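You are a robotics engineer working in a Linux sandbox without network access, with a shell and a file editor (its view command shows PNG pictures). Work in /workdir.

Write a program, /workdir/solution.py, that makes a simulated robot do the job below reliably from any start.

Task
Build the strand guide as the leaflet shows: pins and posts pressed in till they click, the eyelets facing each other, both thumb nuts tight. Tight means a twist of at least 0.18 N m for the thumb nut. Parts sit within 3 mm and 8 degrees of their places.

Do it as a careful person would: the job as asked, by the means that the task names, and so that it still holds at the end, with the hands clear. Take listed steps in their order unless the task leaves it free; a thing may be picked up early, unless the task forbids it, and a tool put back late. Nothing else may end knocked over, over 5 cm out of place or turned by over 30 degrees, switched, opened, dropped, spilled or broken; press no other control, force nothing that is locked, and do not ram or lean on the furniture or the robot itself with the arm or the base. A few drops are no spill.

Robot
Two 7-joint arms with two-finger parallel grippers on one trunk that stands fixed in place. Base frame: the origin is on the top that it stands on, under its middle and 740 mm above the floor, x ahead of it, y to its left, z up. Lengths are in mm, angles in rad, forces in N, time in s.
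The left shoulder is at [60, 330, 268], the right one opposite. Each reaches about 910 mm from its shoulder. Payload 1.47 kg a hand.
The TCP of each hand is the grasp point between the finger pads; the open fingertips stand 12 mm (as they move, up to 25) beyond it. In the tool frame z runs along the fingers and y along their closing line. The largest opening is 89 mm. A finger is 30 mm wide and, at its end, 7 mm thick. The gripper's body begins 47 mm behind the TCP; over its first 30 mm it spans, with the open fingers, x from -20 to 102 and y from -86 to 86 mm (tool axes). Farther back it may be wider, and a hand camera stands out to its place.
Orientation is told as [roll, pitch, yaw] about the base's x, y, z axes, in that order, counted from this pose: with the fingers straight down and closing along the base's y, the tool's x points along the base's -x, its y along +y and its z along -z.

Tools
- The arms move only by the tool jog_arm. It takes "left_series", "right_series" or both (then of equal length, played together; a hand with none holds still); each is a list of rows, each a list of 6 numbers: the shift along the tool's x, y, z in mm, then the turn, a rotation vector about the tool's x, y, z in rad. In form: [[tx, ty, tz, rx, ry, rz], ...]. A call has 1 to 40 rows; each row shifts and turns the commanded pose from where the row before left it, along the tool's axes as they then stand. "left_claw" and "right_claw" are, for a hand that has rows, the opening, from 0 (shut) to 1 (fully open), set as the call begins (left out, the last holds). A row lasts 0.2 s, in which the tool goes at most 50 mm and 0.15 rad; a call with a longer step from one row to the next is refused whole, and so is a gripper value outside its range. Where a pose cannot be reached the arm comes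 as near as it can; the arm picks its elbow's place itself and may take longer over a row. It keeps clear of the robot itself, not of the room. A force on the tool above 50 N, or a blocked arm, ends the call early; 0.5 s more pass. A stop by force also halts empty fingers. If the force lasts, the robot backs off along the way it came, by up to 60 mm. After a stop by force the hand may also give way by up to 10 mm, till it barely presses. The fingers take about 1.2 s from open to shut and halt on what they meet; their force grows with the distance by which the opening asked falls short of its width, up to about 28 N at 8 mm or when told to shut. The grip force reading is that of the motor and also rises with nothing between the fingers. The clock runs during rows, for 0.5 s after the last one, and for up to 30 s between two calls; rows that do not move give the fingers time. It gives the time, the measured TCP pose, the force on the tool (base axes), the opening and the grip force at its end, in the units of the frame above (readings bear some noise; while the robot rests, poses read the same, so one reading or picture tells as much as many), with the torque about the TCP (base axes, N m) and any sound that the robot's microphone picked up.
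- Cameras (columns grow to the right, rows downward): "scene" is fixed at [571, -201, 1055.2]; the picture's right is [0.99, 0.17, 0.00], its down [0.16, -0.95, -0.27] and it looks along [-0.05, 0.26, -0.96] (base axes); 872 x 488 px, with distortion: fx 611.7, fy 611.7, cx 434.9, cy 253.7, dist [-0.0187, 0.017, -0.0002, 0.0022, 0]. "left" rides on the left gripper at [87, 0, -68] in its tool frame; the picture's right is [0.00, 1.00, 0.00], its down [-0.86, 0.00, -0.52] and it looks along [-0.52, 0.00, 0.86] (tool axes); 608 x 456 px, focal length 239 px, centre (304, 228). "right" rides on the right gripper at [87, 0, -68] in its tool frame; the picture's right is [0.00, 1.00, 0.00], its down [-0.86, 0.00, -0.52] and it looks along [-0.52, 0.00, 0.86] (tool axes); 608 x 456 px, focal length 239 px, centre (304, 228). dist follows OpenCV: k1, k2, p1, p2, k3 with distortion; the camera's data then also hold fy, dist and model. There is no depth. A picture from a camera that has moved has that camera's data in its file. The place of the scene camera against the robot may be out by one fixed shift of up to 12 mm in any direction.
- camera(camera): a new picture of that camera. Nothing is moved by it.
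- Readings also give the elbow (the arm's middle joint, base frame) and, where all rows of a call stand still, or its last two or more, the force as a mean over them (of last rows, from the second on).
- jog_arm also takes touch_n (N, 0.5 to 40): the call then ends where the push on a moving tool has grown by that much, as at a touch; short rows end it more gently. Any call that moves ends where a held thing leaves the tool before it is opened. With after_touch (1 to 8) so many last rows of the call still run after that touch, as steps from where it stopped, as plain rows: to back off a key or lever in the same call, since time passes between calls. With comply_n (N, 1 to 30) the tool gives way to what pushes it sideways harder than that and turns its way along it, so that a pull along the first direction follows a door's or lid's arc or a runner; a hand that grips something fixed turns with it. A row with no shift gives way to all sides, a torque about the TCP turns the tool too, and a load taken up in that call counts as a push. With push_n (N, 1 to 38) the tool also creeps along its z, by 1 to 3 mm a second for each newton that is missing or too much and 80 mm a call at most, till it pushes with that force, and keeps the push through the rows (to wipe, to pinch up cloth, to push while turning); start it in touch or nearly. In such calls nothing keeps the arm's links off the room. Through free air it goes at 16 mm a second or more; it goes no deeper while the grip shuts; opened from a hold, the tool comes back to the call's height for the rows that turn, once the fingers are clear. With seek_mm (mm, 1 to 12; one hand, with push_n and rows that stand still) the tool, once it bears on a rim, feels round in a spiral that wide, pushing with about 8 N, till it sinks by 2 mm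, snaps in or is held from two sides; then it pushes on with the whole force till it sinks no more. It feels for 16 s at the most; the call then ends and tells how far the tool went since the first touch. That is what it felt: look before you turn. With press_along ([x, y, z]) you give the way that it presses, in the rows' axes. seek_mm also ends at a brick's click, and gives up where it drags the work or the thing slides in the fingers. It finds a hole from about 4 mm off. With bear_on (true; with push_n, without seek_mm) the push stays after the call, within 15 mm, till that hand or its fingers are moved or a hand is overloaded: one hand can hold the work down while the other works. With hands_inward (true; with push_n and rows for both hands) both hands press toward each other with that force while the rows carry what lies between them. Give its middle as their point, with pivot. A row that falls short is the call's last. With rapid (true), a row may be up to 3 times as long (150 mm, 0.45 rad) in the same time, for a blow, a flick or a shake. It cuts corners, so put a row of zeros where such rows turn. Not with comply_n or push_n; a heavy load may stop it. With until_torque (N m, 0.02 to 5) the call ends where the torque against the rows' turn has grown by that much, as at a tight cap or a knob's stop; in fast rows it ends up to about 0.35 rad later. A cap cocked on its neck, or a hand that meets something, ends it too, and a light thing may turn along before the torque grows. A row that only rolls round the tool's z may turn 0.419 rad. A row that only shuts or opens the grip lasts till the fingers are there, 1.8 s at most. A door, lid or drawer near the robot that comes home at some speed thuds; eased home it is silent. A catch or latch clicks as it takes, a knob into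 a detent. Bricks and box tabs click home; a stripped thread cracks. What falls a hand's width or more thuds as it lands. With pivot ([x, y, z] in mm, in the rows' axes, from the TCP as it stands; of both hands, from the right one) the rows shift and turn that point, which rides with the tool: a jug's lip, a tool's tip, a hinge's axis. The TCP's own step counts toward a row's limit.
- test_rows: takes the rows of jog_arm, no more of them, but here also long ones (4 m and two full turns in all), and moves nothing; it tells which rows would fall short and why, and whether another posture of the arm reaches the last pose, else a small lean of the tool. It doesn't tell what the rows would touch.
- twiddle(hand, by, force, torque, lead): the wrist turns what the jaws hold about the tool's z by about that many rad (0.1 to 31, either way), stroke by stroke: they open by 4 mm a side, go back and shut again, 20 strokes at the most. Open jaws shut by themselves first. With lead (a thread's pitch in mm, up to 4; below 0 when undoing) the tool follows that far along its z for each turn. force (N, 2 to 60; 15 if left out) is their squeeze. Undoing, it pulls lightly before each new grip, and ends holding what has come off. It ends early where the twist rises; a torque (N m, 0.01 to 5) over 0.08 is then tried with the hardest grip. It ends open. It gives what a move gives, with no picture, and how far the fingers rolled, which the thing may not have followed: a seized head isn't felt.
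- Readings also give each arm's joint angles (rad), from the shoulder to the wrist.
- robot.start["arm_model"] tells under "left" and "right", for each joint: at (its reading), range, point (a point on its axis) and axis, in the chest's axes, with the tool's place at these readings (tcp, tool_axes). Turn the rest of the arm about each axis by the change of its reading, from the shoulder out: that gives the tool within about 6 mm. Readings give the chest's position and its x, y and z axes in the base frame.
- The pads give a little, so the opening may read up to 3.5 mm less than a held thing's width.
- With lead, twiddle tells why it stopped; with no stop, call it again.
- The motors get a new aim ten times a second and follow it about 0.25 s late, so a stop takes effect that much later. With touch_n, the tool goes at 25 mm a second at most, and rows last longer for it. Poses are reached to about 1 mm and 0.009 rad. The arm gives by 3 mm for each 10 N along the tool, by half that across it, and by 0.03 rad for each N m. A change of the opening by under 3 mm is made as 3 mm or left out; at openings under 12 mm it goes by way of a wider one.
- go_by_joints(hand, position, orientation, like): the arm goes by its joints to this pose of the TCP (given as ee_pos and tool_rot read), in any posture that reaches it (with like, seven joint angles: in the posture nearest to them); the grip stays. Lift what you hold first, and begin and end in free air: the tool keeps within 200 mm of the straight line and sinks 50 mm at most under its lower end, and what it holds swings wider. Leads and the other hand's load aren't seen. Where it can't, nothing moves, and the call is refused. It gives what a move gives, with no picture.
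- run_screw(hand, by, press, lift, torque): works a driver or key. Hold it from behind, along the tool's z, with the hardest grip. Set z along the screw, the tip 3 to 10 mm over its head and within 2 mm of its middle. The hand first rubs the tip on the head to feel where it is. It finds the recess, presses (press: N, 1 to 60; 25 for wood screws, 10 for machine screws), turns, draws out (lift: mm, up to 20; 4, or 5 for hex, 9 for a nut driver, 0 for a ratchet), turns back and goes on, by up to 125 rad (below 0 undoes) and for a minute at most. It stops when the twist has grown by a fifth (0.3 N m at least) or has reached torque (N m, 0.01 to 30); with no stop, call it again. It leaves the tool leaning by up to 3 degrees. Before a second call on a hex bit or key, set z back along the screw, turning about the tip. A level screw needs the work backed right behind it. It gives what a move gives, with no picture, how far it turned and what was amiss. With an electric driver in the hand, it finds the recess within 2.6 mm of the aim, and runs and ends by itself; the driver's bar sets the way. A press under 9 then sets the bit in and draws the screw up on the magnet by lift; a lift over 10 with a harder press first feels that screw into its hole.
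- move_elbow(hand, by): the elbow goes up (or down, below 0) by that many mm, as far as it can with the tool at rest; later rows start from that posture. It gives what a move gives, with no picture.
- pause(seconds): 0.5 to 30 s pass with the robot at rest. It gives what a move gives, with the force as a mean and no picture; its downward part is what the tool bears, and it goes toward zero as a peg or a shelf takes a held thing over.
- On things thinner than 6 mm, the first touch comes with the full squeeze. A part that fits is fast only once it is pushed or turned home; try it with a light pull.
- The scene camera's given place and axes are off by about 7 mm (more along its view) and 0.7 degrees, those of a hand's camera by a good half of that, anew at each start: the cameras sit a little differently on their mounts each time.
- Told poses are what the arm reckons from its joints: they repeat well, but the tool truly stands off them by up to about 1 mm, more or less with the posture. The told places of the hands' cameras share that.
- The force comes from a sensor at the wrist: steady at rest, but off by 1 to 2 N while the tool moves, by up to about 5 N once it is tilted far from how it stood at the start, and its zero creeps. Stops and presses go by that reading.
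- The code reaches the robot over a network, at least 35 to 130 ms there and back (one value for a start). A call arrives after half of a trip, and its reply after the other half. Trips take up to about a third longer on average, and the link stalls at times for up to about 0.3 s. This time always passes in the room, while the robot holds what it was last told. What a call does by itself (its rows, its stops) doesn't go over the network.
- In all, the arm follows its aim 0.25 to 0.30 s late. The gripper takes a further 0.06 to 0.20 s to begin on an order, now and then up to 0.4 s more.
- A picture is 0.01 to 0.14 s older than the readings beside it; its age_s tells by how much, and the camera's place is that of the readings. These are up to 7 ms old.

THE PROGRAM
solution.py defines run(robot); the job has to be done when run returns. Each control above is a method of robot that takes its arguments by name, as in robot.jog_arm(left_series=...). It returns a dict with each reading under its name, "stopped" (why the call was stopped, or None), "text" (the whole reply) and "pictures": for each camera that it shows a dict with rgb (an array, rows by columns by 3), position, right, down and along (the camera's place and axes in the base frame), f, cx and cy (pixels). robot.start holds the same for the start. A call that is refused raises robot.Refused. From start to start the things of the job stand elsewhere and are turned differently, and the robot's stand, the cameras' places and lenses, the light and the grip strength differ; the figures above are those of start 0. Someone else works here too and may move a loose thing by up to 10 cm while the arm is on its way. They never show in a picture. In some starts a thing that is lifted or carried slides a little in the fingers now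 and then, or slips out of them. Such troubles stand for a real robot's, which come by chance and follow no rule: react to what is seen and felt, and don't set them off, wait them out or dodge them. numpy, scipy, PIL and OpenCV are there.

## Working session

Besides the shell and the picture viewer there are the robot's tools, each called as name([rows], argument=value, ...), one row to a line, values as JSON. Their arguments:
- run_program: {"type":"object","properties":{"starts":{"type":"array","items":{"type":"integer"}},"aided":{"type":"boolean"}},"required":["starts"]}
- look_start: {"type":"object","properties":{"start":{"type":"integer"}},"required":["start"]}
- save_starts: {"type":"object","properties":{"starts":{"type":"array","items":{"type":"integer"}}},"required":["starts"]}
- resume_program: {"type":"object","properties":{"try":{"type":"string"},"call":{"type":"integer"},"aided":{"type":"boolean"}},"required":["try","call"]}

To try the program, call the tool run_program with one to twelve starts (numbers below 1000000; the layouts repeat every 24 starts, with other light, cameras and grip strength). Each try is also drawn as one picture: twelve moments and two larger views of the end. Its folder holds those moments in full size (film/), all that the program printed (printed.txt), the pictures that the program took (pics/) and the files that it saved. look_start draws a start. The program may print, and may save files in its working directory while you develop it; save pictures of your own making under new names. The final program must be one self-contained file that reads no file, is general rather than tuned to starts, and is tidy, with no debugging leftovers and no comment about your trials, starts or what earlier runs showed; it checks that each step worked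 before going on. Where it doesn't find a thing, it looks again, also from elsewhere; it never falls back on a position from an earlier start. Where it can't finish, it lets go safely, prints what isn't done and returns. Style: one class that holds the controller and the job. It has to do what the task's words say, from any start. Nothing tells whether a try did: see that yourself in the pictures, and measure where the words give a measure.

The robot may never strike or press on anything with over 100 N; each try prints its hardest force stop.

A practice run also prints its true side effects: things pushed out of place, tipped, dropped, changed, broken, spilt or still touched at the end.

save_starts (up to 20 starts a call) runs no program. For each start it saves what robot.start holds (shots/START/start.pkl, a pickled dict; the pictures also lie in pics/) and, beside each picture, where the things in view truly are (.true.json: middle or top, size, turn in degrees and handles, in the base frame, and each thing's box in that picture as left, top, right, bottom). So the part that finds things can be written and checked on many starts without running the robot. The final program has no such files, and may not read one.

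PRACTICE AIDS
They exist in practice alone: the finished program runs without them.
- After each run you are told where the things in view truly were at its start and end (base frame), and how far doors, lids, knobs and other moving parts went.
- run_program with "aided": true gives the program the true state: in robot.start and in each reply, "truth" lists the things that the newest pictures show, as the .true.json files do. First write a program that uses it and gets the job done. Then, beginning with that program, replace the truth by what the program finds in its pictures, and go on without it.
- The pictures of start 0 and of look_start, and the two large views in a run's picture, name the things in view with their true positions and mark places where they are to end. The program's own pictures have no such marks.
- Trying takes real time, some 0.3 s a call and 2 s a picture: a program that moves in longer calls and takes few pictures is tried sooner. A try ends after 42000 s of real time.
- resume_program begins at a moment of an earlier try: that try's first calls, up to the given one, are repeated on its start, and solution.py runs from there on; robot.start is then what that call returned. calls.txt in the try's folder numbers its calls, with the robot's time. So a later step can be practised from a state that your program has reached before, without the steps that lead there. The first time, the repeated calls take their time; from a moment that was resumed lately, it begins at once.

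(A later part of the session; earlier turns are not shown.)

```bash
cd /workdir; cat src/b_vision.py
```

```text
# ---------------------------------------------------------------- pictures

def make_view(picture, tool, opening, mount):
    """A hand camera's picture, made ready for colour and edge searches."""
    left, _, right = np.linalg.svd(np.array([picture[k] for k in ("right", "down", "along")]).T)
    view = Record(told=rigid(left @ right, picture["position"]), f=picture["f"], tool=tool,
                  centre=np.array([picture["cx"], picture["cy"]]), opening=opening)
    view.pose = view.told @ mount
    rgb = np.asarray(picture["rgb"], np.float32)
    tone = np.sqrt(cv2.GaussianBlur(rgb, (0, 0), 0.6) + 8)
    dx, dy = (cv2.Scharr(tone, -1, *order) / 32 for order in ((1, 0), (0, 1)))
    view.edges = np.dstack([(dx * dx).sum(2), (dx * dy).sum(2), (dy * dy).sum(2)])
    view.soft_edges = cv2.GaussianBlur(view.edges, (0, 0), 0.9)
    view.grain = 0.1 + 2 * np.sqrt(np.median(view.edges[..., 0]))
    red, green, blue = np.log(cv2.blur(rgb, (3, 3)) + 8).transpose(2, 0, 1)
    view.colour = np.stack([red - green - 0.12, blue - green + 0.28, green - 5])
    table = (abs(view.colour[:2]) < 0.12).all(0)
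    if table.mean() > 0.03:
        view.colour -= np.median(view.colour[:, table], axis=1)[:, None, None]
    view.blocked = np.zeros(rgb.shape[:2], np.uint8)
    for x, y, bottom, top, a, b in finger_solids(opening):
        corners = [(x + i * (a + 3), y + j * (b + 3), z)
                   for i in (-1, 1) for j in (-1, 1) for z in (max(bottom, -60), top + 3)]
        cover(view.blocked, view, apply(tool, np.array(corners)), 1)
    view.blocked[int(0.88 * len(rgb)):] = 1
    return view


def project(view, points, pose=None):
    pose = view.pose if pose is None else pose
    local = (points - pose[:3, 3]) @ pose[:3, :3]
    return local[..., :2] / np.maximum(local[..., 2:], 1) * view.f + view.centre


def cover(image, view, points, value):
    """Paints over the part of a picture that these points span."""
    ahead = points[(points - view.pose[:3, 3]) @ view.pose[:3, 2] > 15]
    if len(ahead):
        cv2.fillConvexPoly(image, cv2.convexHull(project(view, ahead).astype(np.int32)), value)


def in_sight(view, item):
    """Whether the whole top of a part lies in the free part of the picture."""
    x, y, _, top, a, b = FACES[item.kind]
    pixels = project(view, apply(item.pose, border(x, y, top, a + 6, b and b + 6, 10)[0]))
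    return (sample(view.blocked.astype(np.float32), pixels[None]) == 0).all()


def sample(image, pixels, mode=cv2.INTER_LINEAR):
    """Values at rows of pixels; not a number outside the picture."""
    rows = [cv2.remap(image, pixels[i:i + 30000].astype(np.float32), None, mode,
                      borderValue=(np.nan,) * 4) for i in range(0, len(pixels), 30000)]
    return np.concatenate(rows)


def chart(view, kind):
    """How much each pixel looks like that kind of thing, the table's colour being the norm."""
    warm, cool, light = view.colour
    blue = ramp(cool, 0.45, 0.6)
    grey = ramp(cool, 0.06, 0.17) * ramp(warm, -0.33, -0.25) * ramp(warm, 0.1, 0) * (1 - blue)
    looks = {
        "roller": lambda: ramp(warm, 0.15, 0.35),
        "post": lambda: blue,
        "tray": lambda: ramp(warm, -0.2, -0.3) * (1 - blue),
        "guard": lambda: ramp(cool, -0.08, -0.18) * ramp(warm, -0.15, -0.05),
        "sleeve": lambda: -light / 0.6,
        "nut": lambda: np.maximum(ramp(cool, -0.2, -0.5) * ramp(warm, -0.15, -0.05), light / 0.4),
        "pin": lambda: grey,
    }.get(kind, lambda: grey * ramp(light, -0.9, -0.5))()
    return np.where(view.blocked, np.nan, looks).astype(np.float32)


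def footprint(kind, margin):
    """Points that have a thing's colour, and points beside it that have not."""
    if kind in LEAFLET_SECTIONS:
        bend, top, foot = LEAFLET_SECTIONS[kind]
        ahead = (top - bend) / norm(top - bend)
        back, length = ((foot - bend) / norm(foot - bend), 200) if bend[1] > 50 else (-ahead, 0)
        rims = [border(0, 150 - length / 2, 0, LEAFLET_WIDTH / 2 + m, 150 + length / 2 + m, 50)[0]
                for m in (-margin, margin)]
        return [np.c_[x, bend + np.outer(np.maximum(y, 0), ahead) - np.outer(np.minimum(y, 0), back)]
                for x, y, _ in (rim.T for rim in rims)]
    x, y, _, top, a, b = FACES[kind]
    if b:
        return [border(x, y, top, a + m, b + m, (a + b) / 8)[0] for m in (-margin, margin)]
    return [border(x, y, top, r, 0, r / 2)[0] for r in (0.72 * a, a + margin)]


def contrast(views, kind, poses, margin):
    """For each pose: how much more of the thing's colour lies within its border than round it."""
    charts = [chart(view, kind) for view in views]
    means = []
    for points in footprint(kind, margin):
        world = apply(poses, points).astype(np.float32)
        values = np.stack([sample(c, project(v, world)) for v, c in zip(views, charts)])
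        seen = np.isfinite(values)
        means.append(np.nansum(values, (0, 2)) / np.maximum(seen.sum((0, 2)), 1))
        means[-1][seen.any(0).mean(1) < 0.6] = np.nan
    return np.nan_to_num(means[0] - means[1], nan=-1)


def spread(pose, reach, step, turns=(0.0,)):
    """Poses on a level grid round one pose."""
    line_ = np.arange(-int(reach / step), int(reach / step) + 1) * step
    x, y, turn = (a.ravel() for a in np.meshgrid(line_, line_, turns))
    poses = frame(yaw=turn) @ rigid(pose[:3, :3], 0)
    poses[:, :3, 3] = pose[:3, 3] + np.c_[x, y, 0 * x]
    return poses


def peaks(poses, scores, least, apart, count):
    """The best poses that lie apart from each other."""
    scores, found = scores.copy(), []
    while len(found) < count and scores.max() > least:
        found.append(poses[scores.argmax()])
        scores[norm(poses[:, :2, 3] - found[-1][:2, 3], axis=1) < apart] = -1
    return found


def outline(view, item, others):
    """The thing's edges that the camera sees: points and tangents in the thing's own frame."""
    eye = view.pose[:3, 3]
    own_eye = apply(inv(item.pose), eye[None])[0]
    step = max(2.0, 3 * norm(own_eye) / view.f)
    pieces = [border(*mark, step) for mark in MARKS.get(item.kind, [])]
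    if item.kind == "post":
        ring = border(EYELET.height, 0, np.sign(own_eye[0]) * EYELET.out, EYELET.radius, 0, step / 2)
        pieces.append([column[:, ::-1] for column in ring])
    if item.kind in LEAFLET_SECTIONS:
        bend, top, foot = LEAFLET_SECTIONS[item.kind]
        for p, q in ((bend, top), (foot, bend)):
            if (own_eye[1:] - p) @ (p[1] - q[1], q[0] - p[0]) > 0:
                half = LEAFLET_WIDTH / 2
                face = np.array([(-half, *p), (half, *p), (half, *q), (-half, *q)])
                pieces += [line(m, n, 12) for m, n in zip(face, np.roll(face, 1, 0))]
    for x, y, bottom, top, a, b in item.solids:
        pace = max(step, (a + b) / 30)
        pieces += [border(x, y, z, a, b, pace) for z in (bottom, top)]
        if b:
            sides = [(x + i * a, y + j * b) for i in (-1, 1) for j in (-1, 1)]
        else:
            toward = own_eye[:2] - (x, y)
            angle = np.arccos(min(1, a / max(norm(toward), 1e-6)))
            sides = [(x + a * np.cos(t), y + a * np.sin(t))
                     for t in np.arctan2(toward[1], toward[0]) + np.array([-angle, angle])]
        pieces += [line((*side, bottom), (*side, top), pace) for side in sides]
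    if not pieces:
        return np.zeros((0, 3)), np.zeros((0, 3))
    points, tangents = merged(pieces)
    world = apply(item.pose, points)
    pixels = project(view, world)
    runs = norm(project(view, apply(item.pose, points + tangents)) - pixels, axis=1)
    depth = (world - eye) @ view.pose[:3, 2]
    size = np.array(view.blocked.shape[::-1]) * (1, 0.88)
    shown = (pixels > 4).all(1) & (pixels < size - 4).all(1) & (runs * depth > 0.3 * view.f)
    shown &= ~hidden(world, eye, item.pose, item.solids, -0.2)
    shown &= ~hidden(world, eye, view.tool, finger_solids(view.opening), 1.0)
    for other in others:
        if other.kind in LEAFLET_SECTIONS:
            share = np.linspace(0.02, 0.8, 14)[:, None, None]
            shown &= gap_to(other, world + share * (eye - world)).min(0) > 0
        elif other.kind not in ("tray", "guard", "rack"):
            shown &= ~hidden(world, eye, other.pose, other.solids, -0.2 if other.kind == "base" else 1)
    return points[shown], tangents[shown]


def crossing(view, poses, points, tangents):
    """Where edge points fall in the picture, and the directions across the edges there."""
    pixels = project(view, apply(poses, points))
    along = project(view, apply(poses, points + 0.5 * tangents)) - pixels
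    along /= norm(along, axis=-1, keepdims=True) + 1e-9
    return pixels, along[..., ::-1] * (1, -1)


def strength(tensor, across):
    x, y = across[..., 0], across[..., 1]
    power = tensor[..., 0] * x * x + 2 * tensor[..., 1] * x * y + tensor[..., 2] * y * y
    return np.sqrt(np.maximum(np.nan_to_num(power), 0))


def match(view, item, poses, others=(), soft=True):
    """For each pose: how well the picture's edges follow the thing's outline (0 to 1)."""
    points, tangents = outline(view, item, others)
    if len(points) < 12:
        return np.zeros(len(poses))
    pixels, across = crossing(view, poses, points, tangents)
    tensor = sample(view.soft_edges if soft else view.edges, pixels)
    over, along = strength(tensor, across), strength(tensor, across[..., ::-1] * (1, -1))
    return ((over - along) / (over + along + view.grain)).mean(1)


def edge_offsets(view, pixels, across, reach):
    """How far off each point the nearest strong edge lies, and how far to trust it."""
    steps = np.arange(-reach - 1, reach + 1.1, 0.5)
    places = pixels[:, None] + across[:, None] * steps[:, None]
    profile = strength(sample(view.edges, places, cv2.INTER_CUBIC), across[:, None])
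    inner = profile[:, 2:-2]
    crest = (inner >= profile[:, 1:-3]) & (inner >= profile[:, 3:-1])
    rating = crest * inner * np.exp(-0.7 * (steps[2:-2] / reach) ** 2)
    rows, best = np.arange(len(pixels)), rating.argmax(1) + 2
    before, peak, after = (profile[rows, best + i] for i in (-2, 0, 2))
    fine = np.clip((after - before) / (2 * np.maximum(2 * peak - before - after, 1e-6)), -0.5, 0.5)
    return steps[best] + fine, ramp(rating.max(1), 0.6 * view.grain, 2.5 * view.grain)


def fit(views, item, others=(), freedom=LEVEL, reaches=(3, 2, 1.5, 1.5)):
    """Moves the thing's pose till its outline lies on the pictures' edges.

    `freedom` gives the likely error of each shift and turn in the thing's frame.
    """
    moves = np.diag(np.array(freedom, float))
    moves = moves[moves.any(1)]
    start, amounts = item.pose, np.zeros(len(moves))
    for reach in reaches:
        slopes, misses, trust = [], [], []
        for view in views:
            points, tangents = outline(view, item, others)
            if len(points) < 6:
                continue
            pixels, across = crossing(view, item.pose, points, tangents)
            offsets, weights = edge_offsets(view, pixels, across, reach)
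            nudged = [project(view, apply(item.pose @ screw(0.01 * m), points)) for m in moves]
            slopes.append(100 * ((np.array(nudged) - pixels) * across).sum(2).T)
            misses.append(offsets)
            trust.append(weights)
        if not slopes:
            break
        slopes, misses, trust = (np.concatenate(a) for a in (slopes, misses, trust))
        step = np.zeros(len(moves))
        for scale in (reach, reach / 2, reach / 3, reach / 3):
            weights = trust / (1 + ((misses - slopes @ step) / scale) ** 2)
            step = np.linalg.solve((slopes.T * weights) @ slopes + np.eye(len(moves)),
                                   (slopes.T * weights) @ misses - amounts)
        amounts += step
        item.pose = start @ screw(amounts @ moves)


def fit_mount(views, pose):
    """The camera's seat on the hand and the base's pose that agree with all these views."""
    sights = []
    for view in views:
        guesses = [thing("base", raised(pose, by)) for by in range(-16, 17, 4)]
        base = max(guesses, key=lambda guess: locate(view, guess, (), 16, 0.03))
        fit([view], base, (), (10, 10, 5, 0.01, 0.01, 0.3), (4, 3, 2, 1.5, 1.5))
        if match(view, base, base.pose[None], soft=False)[0] > 0.42:
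            points = outline(view, base, ())[0]
            sights.append((view, points, project(view, apply(base.pose, points))))
    if len(sights) < 2:
        raise Trouble("the base is not seen well enough to gauge the camera")

    def unpack(values):
        return screw(values[:6] * MOUNT_ERRORS), pose @ frame(*values[6:8], 0, values[8] / 100)

    def misses(values):
        mount, base_pose = unpack(values)
        return np.concatenate([values[:6]] + [
            (project(view, apply(base_pose, points), view.told @ mount) - pixels).ravel()
            * 6 / np.sqrt(len(points)) for view, points, pixels in sights])

    return unpack(least_squares(misses, np.zeros(9)).x)


def locate(view, item, others=(), reach=6.0, swivel=0.0):
    """Pins the thing down near where it is taken to be; returns how well its outline fits."""
    size = max(np.hypot(*solid[4:]) for solid in item.solids)
    pace = max(0.8, 1.3 * norm(view.pose[:3, 3] - item.pose[:3, 3]) / view.f)
    count = int(swivel * size / pace / 1.5)
    poses = spread(item.pose, reach, pace, np.linspace(-swivel, swivel, 2 * count + 1)
                   if count else (0.0,))
    scores = match(view, item, poses, others)
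    if scores.any():
        item.pose = poses[scores.argmax()]
        fit([view], item, others, LEVEL * (1, 1, 0, 0, 0, item.kind not in ROUND))
    return match(view, item, item.pose[None], others, soft=False)[0]


def find_large(views, kind, height, middle, reach, count=1, others=()):
    """The likeliest things of a large, cornered kind, with how well outline and colour fit."""
    span, step, margin = (np.pi, 12, 14) if kind in FACES else (2 * np.pi, 20, 25)
    poses = spread(frame(*middle[:2], height), reach, step, np.arange(0, span, np.pi / 15))
    found = []
    for rough in peaks(poses, contrast(views, kind, poses, margin), 0.2, 120, count):
        guesses, options = [rough], []
        if kind in FACES:
            turn = np.pi / 2 if kind == "tray" else np.pi
            guesses.append(rough @ frame(y=2 * FACES[kind][1], yaw=turn))
        for view, pose in product(views, guesses):
            for reach, step, turn, margin in ((24, 6, 0.05, 12), (6, 2, 0.015, 5)):
                near = spread(pose, reach, step, turn * np.arange(-3, 4))
                ratings = contrast([view], kind, near, margin)
                pose = near[ratings.argmax()]
            item = thing(kind, pose)
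            fit([view], item, others, LEVEL + (0, 0, 1, 0.003, 0.003, 0), (5, 3, 2, 1.5))
            item.fit, item.colour = match(view, item, item.pose[None], others)[0], ratings.max()
            item.pose = frame(*item.pose[:2, 3], height, yaw_of(item.pose))
            options.append(item)
        found.append(max(options, key=merit))
    return found


def merit(item):
    return item.fit + item.colour / 4


def find_small(view, kind, height, middle, reach, others):
    """Upright parts of a small kind round a place, each with its outline's fit."""
    poses = spread(frame(*middle[:2], height), reach, 3, (0, np.pi / 3, 2 * np.pi / 3)
                   if kind == "post" else (0,))
    scores = contrast([view], kind, poses, 9)
    found = []
    for pose in peaks(poses, scores, 0.15, 22, 12):
        item = thing(kind, pose)
        item.fit = locate(view, item, others, 9, 1.6 * (kind == "post"))
        item.colour = contrast([view], kind, item.pose[None], 9)[0]
        found.append(item)
    return found


def odd_spots(view, kind, others, count):
    """Rays to small unknown things that stand out and have the colour of that kind."""
    layers = np.clip(128 + 60 * view.colour, 0, 255).astype(np.uint8)
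    odd = sum(cv2.absdiff(layer, cv2.medianBlur(layer, 51)) / 60 for layer in layers)
    odd = ramp(odd, 0.08, 0.3) * ramp(np.nan_to_num(chart(view, kind)), 0, 1)
    for item in others:
        solids = item.solids[item.kind in ("base", "guard"):]
        if item.kind == "base":
            solids = solids + [(x, y, z, z, a, b) for x, y, z, a, b in MARKS["base"]]
        for x, y, bottom, top, a, b in solids * (item.kind != "rack"):
            points = hull([(x, y, bottom, top + 1, a + 2, b and b + 2)])
            cover(odd, view, apply(item.pose, points), 0)
    odd = cv2.GaussianBlur(odd, (0, 0), 5)
    rays = []
    while len(rays) < count and odd.max() > 0.1:
        pixel = np.unravel_index(odd.argmax(), odd.shape)[::-1]
        rays.append(view.pose[:3, :3] @ [*(pixel - view.centre) / view.f, 1])
        cv2.circle(odd, tuple(map(int, pixel)), 16, 0, -1)
    return rays


def likely_rests(view, kind, place, others):
    """The poses in which a part may lie on the ground at that place, the likeliest first."""
    found = []
    for spin, tilt in RESTS[kind]:
        rest = resting(kind, spin, tilt)
        same = kind in ROUND and tilt in (0, np.pi)
        for yaw in np.arange(0, 0.1 if same else 2 * np.pi, np.pi / 12):
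            item = thing(kind, frame(*place, yaw) @ rest)
            poses = spread(item.pose, 12, 1.5)
            scores = match(view, item, poses, others)
            item.pose, item.fit = poses[scores.argmax()], scores.max()
            found.append(item)
    return sorted(found, key=lambda item: -item.fit)


def examine(views, item, eye, others):
    """Fits a part in any attitude to close views, given that it is seen from the eye as it is."""
    ray = bounds(item)[0] - eye
    slides = frame(*np.outer(ray / ray[2], np.arange(-20, 46, 1.5)))
    poses = (slides[:, None] @ spread(item.pose, 3, 1.5)).reshape(-1, 4, 4)
    item.pose = poses[sum(match(view, item, poses, others) for view in views).argmax()]
    freedom = (5, 5, 5, 0.15, 0.15, 0.15 * (item.kind not in ROUND))
    fit(views, item, others, freedom, (5, 4, 3, 2, 2, 1.5, 1.5))
    item.fit = np.mean([match(view, item, item.pose[None], others, soft=False) for view in views])
    return item.fit
```

```bash
cd /workdir; cat src/c_motion.py
```

```text
class StrandGuide:
    """The controller and the job."""

    def __init__(self, robot):
        self.robot = robot
        self.state = robot.start
        self.arms = {}
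        for hand in HANDS:
            arm = Record(**{key: np.array(value, float)
                            for key, value in robot.start["arm_model"][hand].items()})
            arm.chest = np.array(robot.start["chest position"], float)
            arm.axis_sign = arm.axis[0, 2]
            self.arms[hand] = arm
        self.aim = {hand: self.tool(hand) for hand in HANDS}
        self.swung = {hand: False for hand in HANDS}
        self.mount = {hand: np.eye(4) for hand in HANDS}
        self.carried = None
        self.clicked = False
        self.leaflet = None
        self.base = None
        self.trays = []
        self.racks = []
        self.parts = []

    # ------------------------------------------------------------ readings

    def call(self, name, **arguments):
        self.state = getattr(self.robot, name)(**arguments)
        self.clicked |= "snap" in self.state["text"] or "click" in self.state["text"]

    def tool(self, hand):
        axes = Rotation.from_euler("xyz", self.state[hand + "_tool_rot"]).as_matrix()
        return rigid(axes @ FINGERS_DOWN, self.state[hand + "_ee_pos"])

    def joints(self, hand):
        return np.array(self.state[hand + "_joint angles"])

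    def force(self, hand):
        return np.array(self.state[hand + "_ft_force"])

    def opening(self, hand):
        return float(np.clip(self.state[hand + "_gripper_width"], 0, FULL_OPENING))

    def things(self, without=None):
        known = [self.base] + self.trays + self.racks + self.parts
        return [item for item in known if item is not None and item is not without]

    # ------------------------------------------------------------ short moves

    def move(self, hand, pose, step=40.0, **options):
        """Goes straight to a pose; tells whether it got there without a stop."""
        start = self.aim[hand]
        turn = Rotation.from_matrix(start[:3, :3].T @ pose[:3, :3]).as_rotvec()
        shift = pose[:3, 3] - start[:3, 3]
        count = int(np.clip(np.ceil(max(norm(shift) / step, norm(turn) / 0.14)), 1, 39))
        axes = [start[:3, :3] @ Rotation.from_rotvec(turn * i / count).as_matrix()
                for i in range(count)]
        rows = [[*(a.T @ shift / count), *(turn / count)] for a in axes] + [[0.0] * 6]
        self.call("jog_arm", **{hand + "_series": np.array(rows).tolist()}, **options)
        self.aim[hand] = pose.copy()
        if self.state["stopped"]:
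            self.aim[hand][:3, 3] = self.tool(hand)[:3, 3]
        return not self.state["stopped"]

    def shift(self, hand, by, **options):
        return self.move(hand, frame(*by) @ self.aim[hand], **options)

    def settle(self, hand, pose):
        """Trims the hand's place in free air by what its reading is off."""
        for _ in range(2):
            error = pose[:3, 3] - self.tool(hand)[:3, 3]
            if norm(error) > 0.7:
                self.shift(hand, error)

    def grip(self, hand, opening):
        self.call("jog_arm", **{hand + "_series": [[0.0] * 6],
                                hand + "_claw": min(1.0, opening / FULL_OPENING)})

    # ------------------------------------------------------------ planned moves

    def gaps(self, hand, joints, opening, without=None, load=None):
        """The least room round the arm, and round the fingers and what they hold."""
        middles, radii, tool = arm_spheres(self.arms[hand], joints)
        tips = finger_points(opening) if load is None else np.vstack([finger_points(opening), load])
        tips = apply(tool, tips)
        room = middles[..., 2] - radii
        tip_room = tips[..., 2].min(1) + 4
        for name in HANDS:
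            column = np.hypot(*(middles[:, -10:, :2] - self.arms[name].point[0, :2]).T).T - 62
            room[:, -10:] = np.minimum(room[:, -10:],
                                       join(column, middles[:, -10:, 2] - 330) - radii[-10:])
        trunk = np.hypot(middles[..., 0] - 40, middles[..., 1]) - 45 - radii
        other = HANDS[1 - HANDS.index(hand)]
        others, sizes, _ = arm_spheres(self.arms[other], self.joints(other)[None])
        apart = norm(middles[:, :, None] - others[0], axis=-1) - sizes
        room = np.minimum(room, np.minimum(trunk, apart.min(2) - radii - 15))
        if self.leaflet:
            room = np.minimum(room, gap_to(self.leaflet, middles) - radii)
            room[:, 0] = np.minimum(room[:, 0], gap_to(self.leaflet, tips).min(1))
        for item in self.things(without):
            reach = max(np.hypot(s[0], s[1]) + np.hypot(s[4], s[5]) for s in item.solids) + 140
            near = norm(tool[:, :3, 3] - item.pose[:3, 3], axis=1) < reach
            if near.any():
                body = gap_to(item, middles[near, -7:]) - radii[-7:]
                tip_room[near] = np.minimum(tip_room[near], np.minimum(
                    gap_to(item, tips[near]).min(1), body.min(1)))
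        return room.min(1), tip_room

    def rate(self, hand, poses, swung, opening, without=None):
        """The cost of holding the tool at each of these poses, and the joint angles."""
        shoulder = SWUNG if swung else None if self.leaflet or self.base else TUCKED
        joints, reached = solve(self.arms[hand], poses, shoulder)
        cost = np.full(len(poses), 1000.0)
        if reached.any():
            room, tip_room = self.gaps(hand, joints[reached], opening, without)
            cost[reached] = (strain(self.arms[hand], joints[reached])
                             + 6 * ramp(room, 35, 5) ** 2 + 1.5 * np.maximum(5 - room, 0)
                             + 6 * ramp(tip_room, 6, 1) ** 2 + 15 * np.maximum(1 - tip_room, 0))
        return cost, joints

    def hop(self, hand, joints, pose=None, splits=2):
        """Goes by the joints to that posture, in shorter legs where the robot refuses."""
        goal = chain(self.arms[hand], joints[None])[0][0] if pose is None else pose
        orientation = Rotation.from_matrix(goal[:3, :3] @ FINGERS_DOWN).as_euler("xyz")
        try:
            self.call("go_by_joints", hand=hand, position=goal[:3, 3].tolist(),
                      orientation=orientation.tolist(), like=joints.tolist())
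        except self.robot.Refused:
            return bool(splits
                        and self.hop(hand, (self.joints(hand) + joints) / 2, None, splits - 1)
                        and self.hop(hand, joints, pose, splits - 1))
        there = norm(self.tool(hand)[:3, 3] - goal[:3, 3]) < 12 and not self.state["stopped"]
        if pose is not None or not there:
            self.call("pause", seconds=0.5)
        self.aim[hand] = goal.copy() if there else self.tool(hand)
        return there

    def follow(self, hand, goal, pose=None):
        """Takes the lowest way to a posture that leaves room all along."""
        start = self.joints(hand)
        lift = np.eye(7)[1] * (1 if self.swung[hand] else -1)
        ways = [[start, goal]]
        for by in (0.12, 0.25, 0.4, 0.6):
            ways += [[start, (start + goal) / 2 + by * lift, goal],
                     [start, start + by * lift, goal + by * lift, goal]]
        carried = self.carried if self.carried and self.carried.hand == hand else None
        load = carried and apply(carried.held, hull(carried.solids))
        best, best_room = None, -np.inf
        for way in ways:
            path = np.vstack([np.linspace(a, b, 24) for a, b in zip(way, way[1:])])
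            room = np.minimum(*self.gaps(hand, path, self.opening(hand), carried, load))
            if room.min() > best_room + 2:
                best, best_room = way, room.min()
            if best_room > min(18, room[0] - 3, room[-1] - 3):
                break
        return (all(self.hop(hand, joints) for joints in best[1:-1])
                and self.hop(hand, goal, pose))

    def go(self, hand, pose, shoulder=None):
        joints, reached = solve(self.arms[hand], pose[None], SWUNG if self.swung[hand] else shoulder)
        return bool(reached[0]) and self.follow(hand, joints[0], pose)

    def swing(self, hand):
        """Turns the shoulder half way round, or back, with the hand high up."""
        sign = -self.arms[hand].axis_sign
        postures = [np.array([sign * a, 0.3, -sign * a, 1.0, 0, 1.3, 0])
                    for a in np.linspace(-TUCKED, -SWUNG, 7)]
        postures += [postures[-1] - np.eye(7)[1] * by for by in (0.3, 0.6)]
        if self.swung[hand]:
            postures.reverse()
        self.follow(hand, postures[0])
        for joints in postures[1:]:
            self.hop(hand, joints)
        self.swung[hand] = bool(abs(self.joints(hand)[0]) > 1.5)

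    def park(self, hand):
        """Takes the hand up and aside, out of the other one's way."""
        side = np.sign(self.arms[hand].point[0, 1])
        if self.tool(hand)[2, 3] < 400 or side * self.tool(hand)[1, 3] < 380:
            self.go(hand, frame(560, side * 430, 450, -side * 0.6) @ rigid(leaning(0.3), 0), TUCKED)

    def hover(self, hand, target, distance, heading=None, leans=(0.15, 0.38, 0.6)):
        """Brings the hand's camera over a point; tells whether it could."""
        sight = np.array([-np.sin(CAMERA_PITCH - 0.16), 0, np.cos(CAMERA_PITCH - 0.16)])
        stands = np.array([rigid(leaning(lean), -leaning(lean) @ (CAMERA_PLACE + distance * sight))
                           for lean in leans])
        poses = (frame(*target, HEADINGS)[:, None] @ stands).reshape(-1, 4, 4)
        cost, joints = self.rate(hand, poses, self.swung[hand], self.opening(hand))
        cost += np.tile(20 * (np.array(leans) - 0.38) ** 2, len(HEADINGS))
        cost += 0.3 * abs(joints - self.joints(hand)).max(1)
        if heading is not None:
            cost += 3 * abs(wrap(yaw_of(poses) - heading))
        best = cost.argmin()
        return cost[best] < 30 and self.follow(hand, joints[best], poses[best])
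```

```bash
cd /workdir; cat src/d_job.py; cat src/dev.py 2>/dev/null || cat dev.py
```

```text
    def use(self, hand, swung=None):
        """Makes this the working hand."""
        self.park(HANDS[1 - HANDS.index(hand)])
        if swung is not None and swung != self.swung[hand]:
            self.swing(hand)

    # ------------------------------------------------------------ looking

    def look(self, hand):
        picture = self.robot.camera(camera=hand)["pictures"][hand]
        if self.carried:
            self.carried.pose = self.tool(self.carried.hand) @ self.carried.held
        view = make_view(picture, self.tool(hand), self.opening(hand), self.mount[hand])
        view.hand = hand
        return view

    def look_down(self, target, distance, heading=None):
        """A view of a place from above, by the working hand or the nearer one that gets there."""
        hands = sorted(HANDS, key=lambda hand: abs(target[1] - self.arms[hand].point[0, 1]))
        for hand in [self.carried.hand] if self.carried else hands:
            self.use(hand)
            if self.hover(hand, target, distance, heading):
                if not self.carried and self.opening(hand) < 80:
                    self.grip(hand, FULL_OPENING)
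                return self.look(hand)
        raise Trouble("no hand can look at %s" % np.round(target))

    def screens(self, without=None):
        """The things that may stand in the way of a view."""
        return self.things(without) + [self.leaflet] * bool(self.leaflet)

    def block_leaflet(self, view):
        if not self.leaflet:
            return
        corners = LEAFLET_SECTIONS[self.leaflet.kind]
        section = np.linspace(corners, np.roll(corners, 1, 0), 12).reshape(-1, 2)
        points = [(x * LEAFLET_WIDTH, y, z) for x in np.linspace(-0.5, 0.5, 15) for y, z in section]
        cover(view.blocked, view, apply(self.leaflet.pose, np.array(points)), 1)

    def find_bench(self, views):
        """Finds the leaflet, the base and the trays; tells whether all are there."""
        def best(items, least):
            return sorted((item for item in items if merit(item) > least), key=merit, reverse=True)

        if not self.leaflet:
            found = [item for kind in LEAFLET_SECTIONS
                     for item in find_large(views, kind, 0, (350, 100), 300)]
            self.leaflet = next(iter(best(found, 0.5)), None)
        for view in views:
            self.block_leaflet(view)
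        self.base, self.trays = None, []
        screens = self.screens()
        found = find_large(views, "base", 0, (450, 0), 350, 3, screens)
        self.base = next(iter(best(found, 0.42)), None)
        found = find_large(views, "tray", 0, (500, 0), 520, 6, screens)
        self.trays = best([item for item in found if item.fit > 0.28], 0.42)[:2]
        return self.leaflet and self.base and len(self.trays) == 2

    def survey(self):
        """Finds everything, and gauges both hand cameras on the empty base."""
        for hand in HANDS:
            self.shift(hand, UP * max(0, 400 - self.tool(hand)[2, 3]))
        views = []
        for hand, target in LOOKOUTS:
            self.use(hand)
            if self.hover(hand, target, 500):
                views.append(self.look(hand))
                if len(views) > 1 and self.find_bench(views):
                    break
        if not self.base or not self.trays:
            raise Trouble("the base and the trays are not in sight")
        for hand in reversed(HANDS):
            self.gauge(hand)
            for view in views:
                view.pose = view.told @ self.mount[view.hand]
            if self.leaflet:
                fit([view for view in views if view.hand == hand], self.leaflet, (), LEVEL,
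                    (7, 5, 3, 2, 1.5))
        for tray in sorted(self.trays, key=lambda item: -item.pose[1, 3]):
            view = self.look_down(tray.pose[:3, 3], 290)
            for found in find_large([view], "tray", 0, tray.pose[:3, 3], 120):
                if found.fit > 0.25:
                    tray.pose = found.pose
            self.take_stock(view, tray.pose[:3, 3], 180)
        for kind in HANDLING:
            self.search(kind)
        for kind in PRESSED:
            row = sorted(tuple(part.pose[:2, 3]) for part in self.loose(kind))
            if len(row) > 1:
                along = np.subtract(row[-1], row[0])
                pose = frame(*np.mean(row, 0), 0, np.arctan2(along[1], along[0]))
                self.racks.append(thing("rack", pose, [(0, 0, 0, RACK_TOP, norm(along) / 2 + 22, 15)]))

    def gauge(self, hand):
        """Works out how the hand's camera sits, from views of the base from several sides."""
        self.use(hand)
        views = []
        for turn, distance in ((-1.6, 280), (0.0, 230), (-1.6, 190), (3.1, 230)):
            middle = self.base.pose[:3, 3]
            if self.hover(hand, middle, distance, yaw_of(self.base.pose) + turn):
                views.append(self.look(hand))
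                if len(views) == 1:
                    self.find_base(views[0])
        self.mount[hand], pose = fit_mount(views, self.base.pose)
        self.shift_base(pose)

    def shift_base(self, pose):
        self.base.pose = pose
        for part in self.parts:
            if part.seated:
                part.pose = pose @ part.place

    def find_base(self, view):
        """Finds the base in a view although it may have been moved."""
        self.block_leaflet(view)
        found = find_large([view], "base", 0, self.base.pose[:3, 3], 130, 1, self.screens(self.base))
        if not found or found[0].fit < 0.2:
            raise Trouble("the base is not in sight")
        self.shift_base(found[0].pose)

    def measure_base(self, view):
        """Pins the base down from a close view; returns how far it has moved."""
        before, base = self.base.pose, thing("base", self.base.pose)
        base.fit = locate(view, base, self.screens(self.base), 5, 0.03)
        if base.fit < 0.42:
            raise Trouble("the base is not where it was")
        self.shift_base(base.pose)
        return norm(base.pose[:3, 3] - before[:3, 3])

    def rest_height(self, kind, place):
        """How high the underside of a loose part is at that place."""
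        for tray in self.trays:
            if (abs(apply(inv(tray.pose), place[None])[0, :2]) < TRAY_HALF).all():
                return HANDLING[kind].waits
        return BASE_TOP if gap_to(self.base, place[None] * (1, 1, 0))[0] < 0 else 0.0

    def loose(self, kind):
        return [part for part in self.parts if part.kind == kind and not part.seated]

    def missing(self, kind):
        return sum(k == kind for k, _ in STEPS) - sum(part.kind == kind for part in self.parts)

    def take_stock(self, view, middle, reach):
        """Notes afresh which loose parts stand round a place."""
        self.parts = [part for part in self.parts if part.seated or not in_sight(view, part)
                      or norm(part.pose[:2, 3] - middle[:2]) > reach]
        for kind, (least_fit, least_colour) in LEAST.items():
            if not self.missing(kind):
                continue
            height, screens = HANDLING[kind].waits, self.screens()
            found = (find_large([view], kind, height, middle, reach, 1, screens) if kind == "guard"
                     else find_small(view, kind, height, middle, reach, screens))
            for part in sorted(found, key=merit, reverse=True):
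                place = part.pose[:3, 3]
                if (part.fit > least_fit and part.colour > least_colour and self.missing(kind)
                        and all(gap_to(other, place[None])[0] > 2 for other in self.parts)):
                    eye, level = view.pose[:3, 3], self.rest_height(kind, place)
                    part.pose[:3, 3] += (place - eye) * (level - height) / (height - eye[2])
                    self.parts.append(part)

    def search(self, kind, near=None):
        """Looks over the bench from several sides till all parts of a kind are known."""
        places = [item.pose[:3, 3] for item in self.trays + [self.base]]
        if near is not None:
            places = [near * (1, 1, 0)] + sorted(places, key=lambda place: norm(place - near))
        for heading in (None, 0.0, np.pi / 2, -np.pi / 2):
            for place in places:
                if not self.missing(kind):
                    return
                self.take_stock(self.look_down(place, 300, heading), place, 230)

    def measure_load(self, view):
        """Finds how the carried part sits in the fingers."""
        part = self.carried
        before = part.pose
        part.fit = match(view, part, part.pose[None], soft=False)[0]
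        return before

    # ------------------------------------------------------------ choosing a grasp

    def seat(self, kind, place):
        return self.base.pose @ frame(*place, HANDLING[kind].sits)

    def rate_reach(self, hand, swung, poses, opening, part):
        """The cost of coming down to each of these tool poses from the carrying height."""
        high = poses.copy()
        high[:, 2, 3] = CARRY_HEIGHT
        cost, joints = self.rate(hand, np.vstack([poses, high]), swung, opening, part)
        return cost.reshape(2, -1).max(0), joints[len(poses):]

    def plan(self, part, place):
        """The cheapest way to take a part and to set it: the hand, its posture and its grasp."""
        handling = HANDLING[part.kind]
        stances = [(lean, offset) for lean in LEANS
                   for offset in ((0, -4, 4) if part.kind == "roller" else (0,))]
        turns = np.array([0, np.pi]) if part.kind == "post" else HEADINGS
        axis = frame(*part.solids[-1][:2])
        grasps = np.array([axis @ frame(yaw=turns) @ stance(handling, *s) for s in stances])
        extra = np.array([3 * abs(lean) + 6 * lean ** 2 + 0.1 * abs(offset)
                          for lean, offset in stances])
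        headings = yaw_of(part.pose @ grasps)
        extra = extra[:, None] + sum(8 * np.cos(headings - yaw) ** 8 for yaw in part.failed)
        options = []
        for hand, swung in POSTURES:
            take, put = (
                self.rate_reach(hand, swung, pose @ grasps.reshape(-1, 4, 4), opening, part)[0]
                .reshape(len(stances), -1) for pose, opening in (
                    (part.pose, handling.wide), (self.seat(part.kind, place), handling.loose)))
            cost = take + (put if part.kind == "guard" else put.min(1, keepdims=True))
            cost += extra + 3 * (swung != self.swung[hand])
            cost += 0.01 * abs(part.pose[1, 3] - self.arms[hand].point[0, 1])
            best = np.unravel_index(cost.argmin(), cost.shape)
            options.append(Record(cost=cost[best], hand=hand, swung=swung, grasp=grasps[best]))
        return min(options, key=lambda option: option.cost)

    # ------------------------------------------------------------ taking and setting parts

    def come_over(self, hand, pose):
        high = raised(pose, CARRY_HEIGHT - pose[2, 3])
        if not self.go(hand, high):
            raise Trouble("the hand cannot get over its place")

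    def rise(self, hand):
        self.shift(hand, UP * max(0, CARRY_HEIGHT - self.aim[hand][2, 3]), step=20)

    def holds(self, hand, kind):
        return -4 < self.opening(hand) - HANDLING[kind].width < 2.5

    def pick(self, kind, place):
        """Takes a loose part of that kind, in a grasp that suits its place on the base."""
        loose = self.loose(kind)
        if not loose:
            raise Trouble("no loose %s is in sight" % kind)
        part = min(loose, key=lambda item: norm(item.pose[:3, 3] - self.base.pose[:3, 3]))
        way = self.plan(part, place)
        hand = way.hand
        self.use(hand, way.swung)
        self.grip(hand, HANDLING[kind].wide)
        self.come_over(hand, part.pose @ way.grasp)
        self.move(hand, raised(part.pose @ way.grasp, 42), step=25)
        part.fit = locate(self.look(hand), part, self.screens(part), 6, 0.06 * (kind not in ROUND))
        if part.fit < 0.28:
            self.parts.remove(part)
            raise Trouble("the %s is not where it was" % kind)
        pose = part.pose @ way.grasp
        self.move(hand, raised(pose, 30))
        self.settle(hand, raised(pose, 30))
        part.failed.append(yaw_of(pose))
        if not self.shift(hand, -30 * UP, step=6, touch_n=8):
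            raise Trouble("the fingers met something beside the %s" % kind)
        self.grip(hand, 0)
        if not self.holds(hand, kind):
            self.grip(hand, HANDLING[kind].wide)
            self.parts.remove(part)
            raise Trouble("the fingers missed the %s" % kind)
        part.hand, part.held = hand, inv(self.tool(hand)) @ part.pose
        part.held[1, 3] -= apply(part.held, np.array([[*part.solids[-1][:2], 0]]))[0, 1]
        self.carried = part
        self.rise(hand)

    def check_load(self):
        if not self.holds(self.carried.hand, self.carried.kind):
            part, self.carried = self.carried, None
            self.parts.remove(part)
            raise Trouble("the %s has left the fingers" % part.kind)

    def put(self, place):
        """Sets the carried part on its place, and checks that it sits there."""
        part = self.carried
        hand, kind, handling = part.hand, part.kind, HANDLING[part.kind]
        self.check_load()
        turns = frame(yaw={"post": np.array([0, np.pi]), "guard": np.zeros(1)}.get(kind, HEADINGS))
        poses = self.seat(kind, place) @ turns @ inv(part.held)
        cost, joints = self.rate_reach(hand, self.swung[hand], poses, handling.loose, part)
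        middle = self.base.pose[:3, 3] - self.base.pose[:3, 1] * 60
        cost += 0.01 * norm(apply(poses, CAMERA_PLACE[None])[:, 0, :2] - middle[:2], axis=1)
        turn = turns[(cost + 0.1 * abs(joints - self.joints(hand)).max(1)).argmin()]

        def goal(height=0.0):
            return raised(self.seat(kind, place) @ turn @ inv(part.held), height)

        self.come_over(hand, goal())
        for height in (handling.travel + 10, handling.travel + 4):
            self.check_load()
            view = self.look(hand)
            self.measure_base(view)
            self.measure_load(view)
            self.move(hand, goal(height), step=15)
        self.settle(hand, goal(handling.travel + 4))
        self.feed(hand, goal()[2, 3])
        self.grip(hand, handling.loose)
        self.carried = None
        part.place = frame(*place, handling.sits)
        part.seated, part.pose = True, self.seat(kind, place)
        self.rise(hand)
        self.confirm(part)

    def feed(self, hand, level):
        """Feels the carried part onto its seat, where the TCP is at that level."""
        kind = self.carried.kind
        zero, travel = self.force(hand), HANDLING[kind].travel

        def left():
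            return self.tool(hand)[2, 3] - level

        self.clicked = False
        for _ in range(4):
            self.shift(hand, -UP * (left() + 2), step=2, touch_n=4)
            self.press(hand, zero, 5)
            if left() < (travel - 3 if kind in PRESSED else 2):
                break
            self.call("jog_arm", **{hand + "_series": [[0.0] * 6] * 3}, push_n=10, seek_mm=4,
                      press_along=(-self.aim[hand][2, :3]).tolist())
            self.aim[hand][:3, 3] = self.tool(hand)[:3, 3]
        else:
            self.ease(hand, zero)
            raise Trouble("the %s does not go on" % kind)
        if kind in PRESSED:
            self.press(hand, zero, 40)
            self.shift(hand, -2 * UP)
        self.ease(hand, zero)
        if kind in PRESSED and not self.clicked:
            raise Trouble("the %s did not click" % kind)

    def press(self, hand, zero, most):
        """Pushes down in short steps, giving way to the sides, till a click or that force."""
        for _ in range(20):
            force = self.force(hand) - zero
            if self.clicked or force[2] > most:
                break
            self.shift(hand, (force[0] / 2.2, force[1] / 2.2, -3 if most > 10 else -1.5))

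    def ease(self, hand, zero):
        """Gives way till the hand no longer pushes."""
        self.move(hand, rigid(self.aim[hand][:3, :3], self.tool(hand)[:3, 3]))
        for _ in range(6):
            force = self.force(hand) - zero
            if norm(force) < 3:
                break
            self.shift(hand, force / 2.2)

    def confirm(self, part):
        view = self.look(part.hand)
        self.measure_base(view)
        seen = thing(part.kind, part.pose)
        seen.fit = locate(view, seen, self.screens(part), 3)
        return seen

    # ------------------------------------------------------------ tightening

    def tighten(self, nut):
        """Runs a nut down its stud till it is tight."""
        handling = HANDLING["nut"]
        upright = frame(yaw=HEADINGS) @ stance(handling, 0, 0)
        options = []
        for hand, swung in POSTURES:
            cost, joints = self.rate_reach(hand, swung, raised(nut.pose @ upright, -5),
                                           handling.loose, nut)
            for count in (16, 11, 7):
                sweeps = (np.arange(len(HEADINGS))[:, None] - np.arange(count)) % len(HEADINGS)
                total = (cost[sweeps].max(1) + 100 * (np.ptp(joints[sweeps, 6], axis=1) > 3.2)
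                         + 2 * (16 - count) + 3 * (swung != self.swung[hand]) + (hand != nut.hand))
                options.append(Record(cost=total.min(), hand=hand, swung=swung, count=count,
                                      grasp=upright[total.argmin()]))
        way = min(options, key=lambda option: option.cost)
        hand, stroke = way.hand, np.radians(10) * (way.count - 1)
        self.use(hand, way.swung)
        self.grip(hand, handling.loose)
        self.come_over(hand, nut.pose @ way.grasp)
        self.move(hand, raised(nut.pose @ way.grasp, 30), step=25)
        self.measure_base(self.look(hand))
        self.move(hand, raised(nut.pose @ way.grasp, 22))
        self.settle(hand, raised(nut.pose @ way.grasp, 22))
        if not self.shift(hand, -20 * UP, step=4, touch_n=8):
            raise Trouble("the fingers met something beside the nut")
        start = self.aim[hand].copy()
        for _ in range(8 if stroke > 2.5 else 60):
            self.call("twiddle", hand=hand, by=15 if stroke > 2.5 else stroke, force=15,
                      torque=0.25, lead=1.25)
            self.aim[hand] = self.tool(hand)
            if "torque" in (self.state["stopped"] or ""):
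                break
            start[2, 3] = self.aim[hand][2, 3]
            self.move(hand, start)
        else:
            raise Trouble("the nut does not get tight")
        nut.place[2, 3] = 45
        self.rise(hand)
        self.confirm(nut)

    # ------------------------------------------------------------ the job

    def regroup(self, kind):
        """Looks afresh for what has been lost."""
        near = min((self.tool(hand)[:3, 3] for hand in HANDS), key=lambda place: place[2])
        for hand in HANDS:
            self.rise(hand)
        if self.carried:
            self.find_base(self.look_down(self.base.pose[:3, 3], 300))
        else:
            self.search(kind, near)

    def install(self, kind, place):
        for _ in range(3):
            try:
                if not self.carried:
                    self.pick(kind, place)
                part = self.carried
                self.put(place)
                break
            except Trouble as trouble:
                print("Trying again: %s." % trouble)
                self.regroup(kind)
        else:
            raise Trouble("the %s could not be set" % kind)
        if kind == "nut":
            self.tighten(part)

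    def build(self):
        steps = list(STEPS)
        try:
            self.survey()
            while steps:
                self.install(*steps[0])
                steps.pop(0)
        except Trouble as trouble:
            print("Stopped: %s. Not done: %s." % (trouble, ", ".join(kind for kind, _ in steps)))
        for hand in HANDS:
            self.rise(hand)
            self.park(hand)


def run(robot):
    StrandGuide(robot).build()


# ======== development harness (not part of the final program)
import pickle, os, time, traceback, json
np.set_printoptions(suppress=True, precision=1, linewidth=200)
_NAMES={'axle pin':'pin','grooved roller':'roller','eyelet post':'post','spacer sleeve':'sleeve','roller guard':'guard','thumb nut':'nut','strand guide base':'base'}
class Spy:
    def __init__(s, robot, n0=0):
        s._r=robot; s.n=n0; s.Refused=robot.Refused; s.start=robot.start; s.log=open('log.txt','w',buffering=1); s.truth=None; s.t=0
    def __getattr__(s, name):
        def f(**k):
            s.n+=1
            try: r=getattr(s._r,name)(**k)
            except s.Refused as e:
                s.log.write('%d %s REFUSED %s\n'%(s.n,name,str(e)[:200])); raise
            if name=='camera':
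                s.truth=r.get('truth'); os.makedirs('v',exist_ok=True); cv2.imwrite('v/%d.png'%s.n,np.asarray(r['pictures'][k['camera']]['rgb'],np.uint8)[...,::-1]); s.log.write('%d camera %s\n'%(s.n,k['camera'])); return r
            h=k.get('hand') or ('left' if 'left_series' in k else 'right' if 'right_series' in k else getattr(s,'h','left')); s.h=h; s.t=r['time_s']
            extra=[l for l in r['text'].split('\n') if l and not l.startswith(('left','right','chest','time_s','stop'))]
            o={a.split('_')[0] if 'claw' not in a else 'claw':round(b,2) for a,b in k.items() if a in('touch_n','seek_mm','by') or a.endswith('claw')}
            s.log.write('%d %.0fs %s %s %s %s F%s w%.1f %s %s %s\n'%(s.n,s.t,name[:5],h[0],o or '',np.array(r[h+'_ee_pos']),np.array(r[h+'_ft_force']),r[h+'_gripper_width'],np.round(r[h+'_joint angles'],2).tolist() if name=='go_by_joints' or 'leant' in r['text'] or k.get('touch_n')==8 else '',(r['stopped'] or '').replace('the force on the tool','F').split('; the commanded')[0][:110],' | '.join(extra)[:300]))
            return r
        return f
def _d(it):
    return '%s(%.1f %.1f %.1f %.1f° f%.2f)'%(it.kind,*it.pose[:3,3],np.degrees(yaw_of(it.pose)),getattr(it,'fit',0))
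class Dev(StrandGuide):
    def say(s,*a): s.robot.log.write('# '+' '.join(str(x) for x in a)+'\n')
    def true(s,it):
        c=apply(it.pose,np.array([[*(it.solids[0][:2]),(it.solids[0][2]+it.solids[-1][3])/2]]))[0]
        T=[t for t in s.robot.truth or [] if _NAMES.get(t['name'])==it.kind]
        if not T: return ''
        t=min(T,key=lambda t:norm(t['centre']-c)); return 'true-est %s tilt %s yaw %s'%(t['centre']-c,t['tilt'],t['yaw'])
    def look(s,hand):
        v=StrandGuide.look(s,hand)
        os.makedirs('v',exist_ok=True)
        pickle.dump(dict(hand=hand,tool=v.tool,opening=v.opening,mount=s.mount[hand],told=v.told,f=v.f,truth=s.robot.truth,base=s.base,parts=s.parts,trays=s.trays,leaflet=s.leaflet,carried=s.carried,caller=traceback.extract_stack()[-2].name),open('v/%d.pkl'%s.robot.n,'wb'))
        return v
    def gauge(s,hand):
        StrandGuide.gauge(s,hand); m=s.mount[hand]; s.say('mount',hand,m[:3,3],np.degrees(Rotation.from_matrix(m[:3,:3]).as_rotvec()).round(2).tolist(),_d(s.base),s.true(s.base))
    def survey(s):
        if s.base is None:
            StrandGuide.survey(s); s.say('survey',s.leaflet and _d(s.leaflet),*[_d(t) for t in s.things()])
    def measure_base(s,view):
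        try: return StrandGuide.measure_base(s,view)
        finally: s.say('base',_d(s.base),s.true(s.base))
    def measure_load(s,view):
        a=s.carried.held.copy(); r=StrandGuide.measure_load(s,view); s.say('load',_d(s.carried),'slid',s.carried.held[:3,3]-a[:3,3],s.true(s.carried)); return r
    def plan(s,part,*a):
        w=StrandGuide.plan(s,part,*a); T=part.pose@w.grasp
        s.say('plan',_d(part),w.hand,w.swung,'cost %.1f lean %.2f head %.0f'%(w.cost,np.arcsin(T[2,0]),np.degrees(yaw_of(T)))); return w
    def feed(s,hand,level,*a):
        s.say('feed level %.1f'%level); return StrandGuide.feed(s,hand,level,*a)
    def confirm(s,part):
        r=StrandGuide.confirm(s,part); s.say('confirm',_d(part),r and _d(r),s.true(part)); return r
    def install(s,kind,place):
        k=STEPS.index((kind,place))
        if k<s.skip: return
        s.say('==== step',k,kind,place,'after call',s.robot.n)
        pickle.dump((s.robot.n,k,{a:b for a,b in s.__dict__.items() if a not in('robot','state','skip')}),open('state%d.pkl'%k,'wb'))
        if k>=STOP: raise Trouble('dev stop')
        StrandGuide.install(s,kind,place)
_init=Trouble.__init__
def run(robot):
    if RESUME:
        n,k,d=pickle.load(open(RESUME,'rb')); j=Dev.__new__(Dev); j.__dict__.update(d); j.robot=Spy(robot,n); j.state=robot.start; j.skip=k
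    else:
        j=Dev(Spy(robot)); j.skip=0
    def init(e,*a): _init(e,*a); j.say('TROUBLE',*a)
    Trouble.__init__=init
    try: j.build()
    except Exception: j.say(traceback.format_exc()); print(traceback.format_exc()[-600:])
    print('t=%.0f calls=%d'%(j.robot.t,j.robot.n))
```

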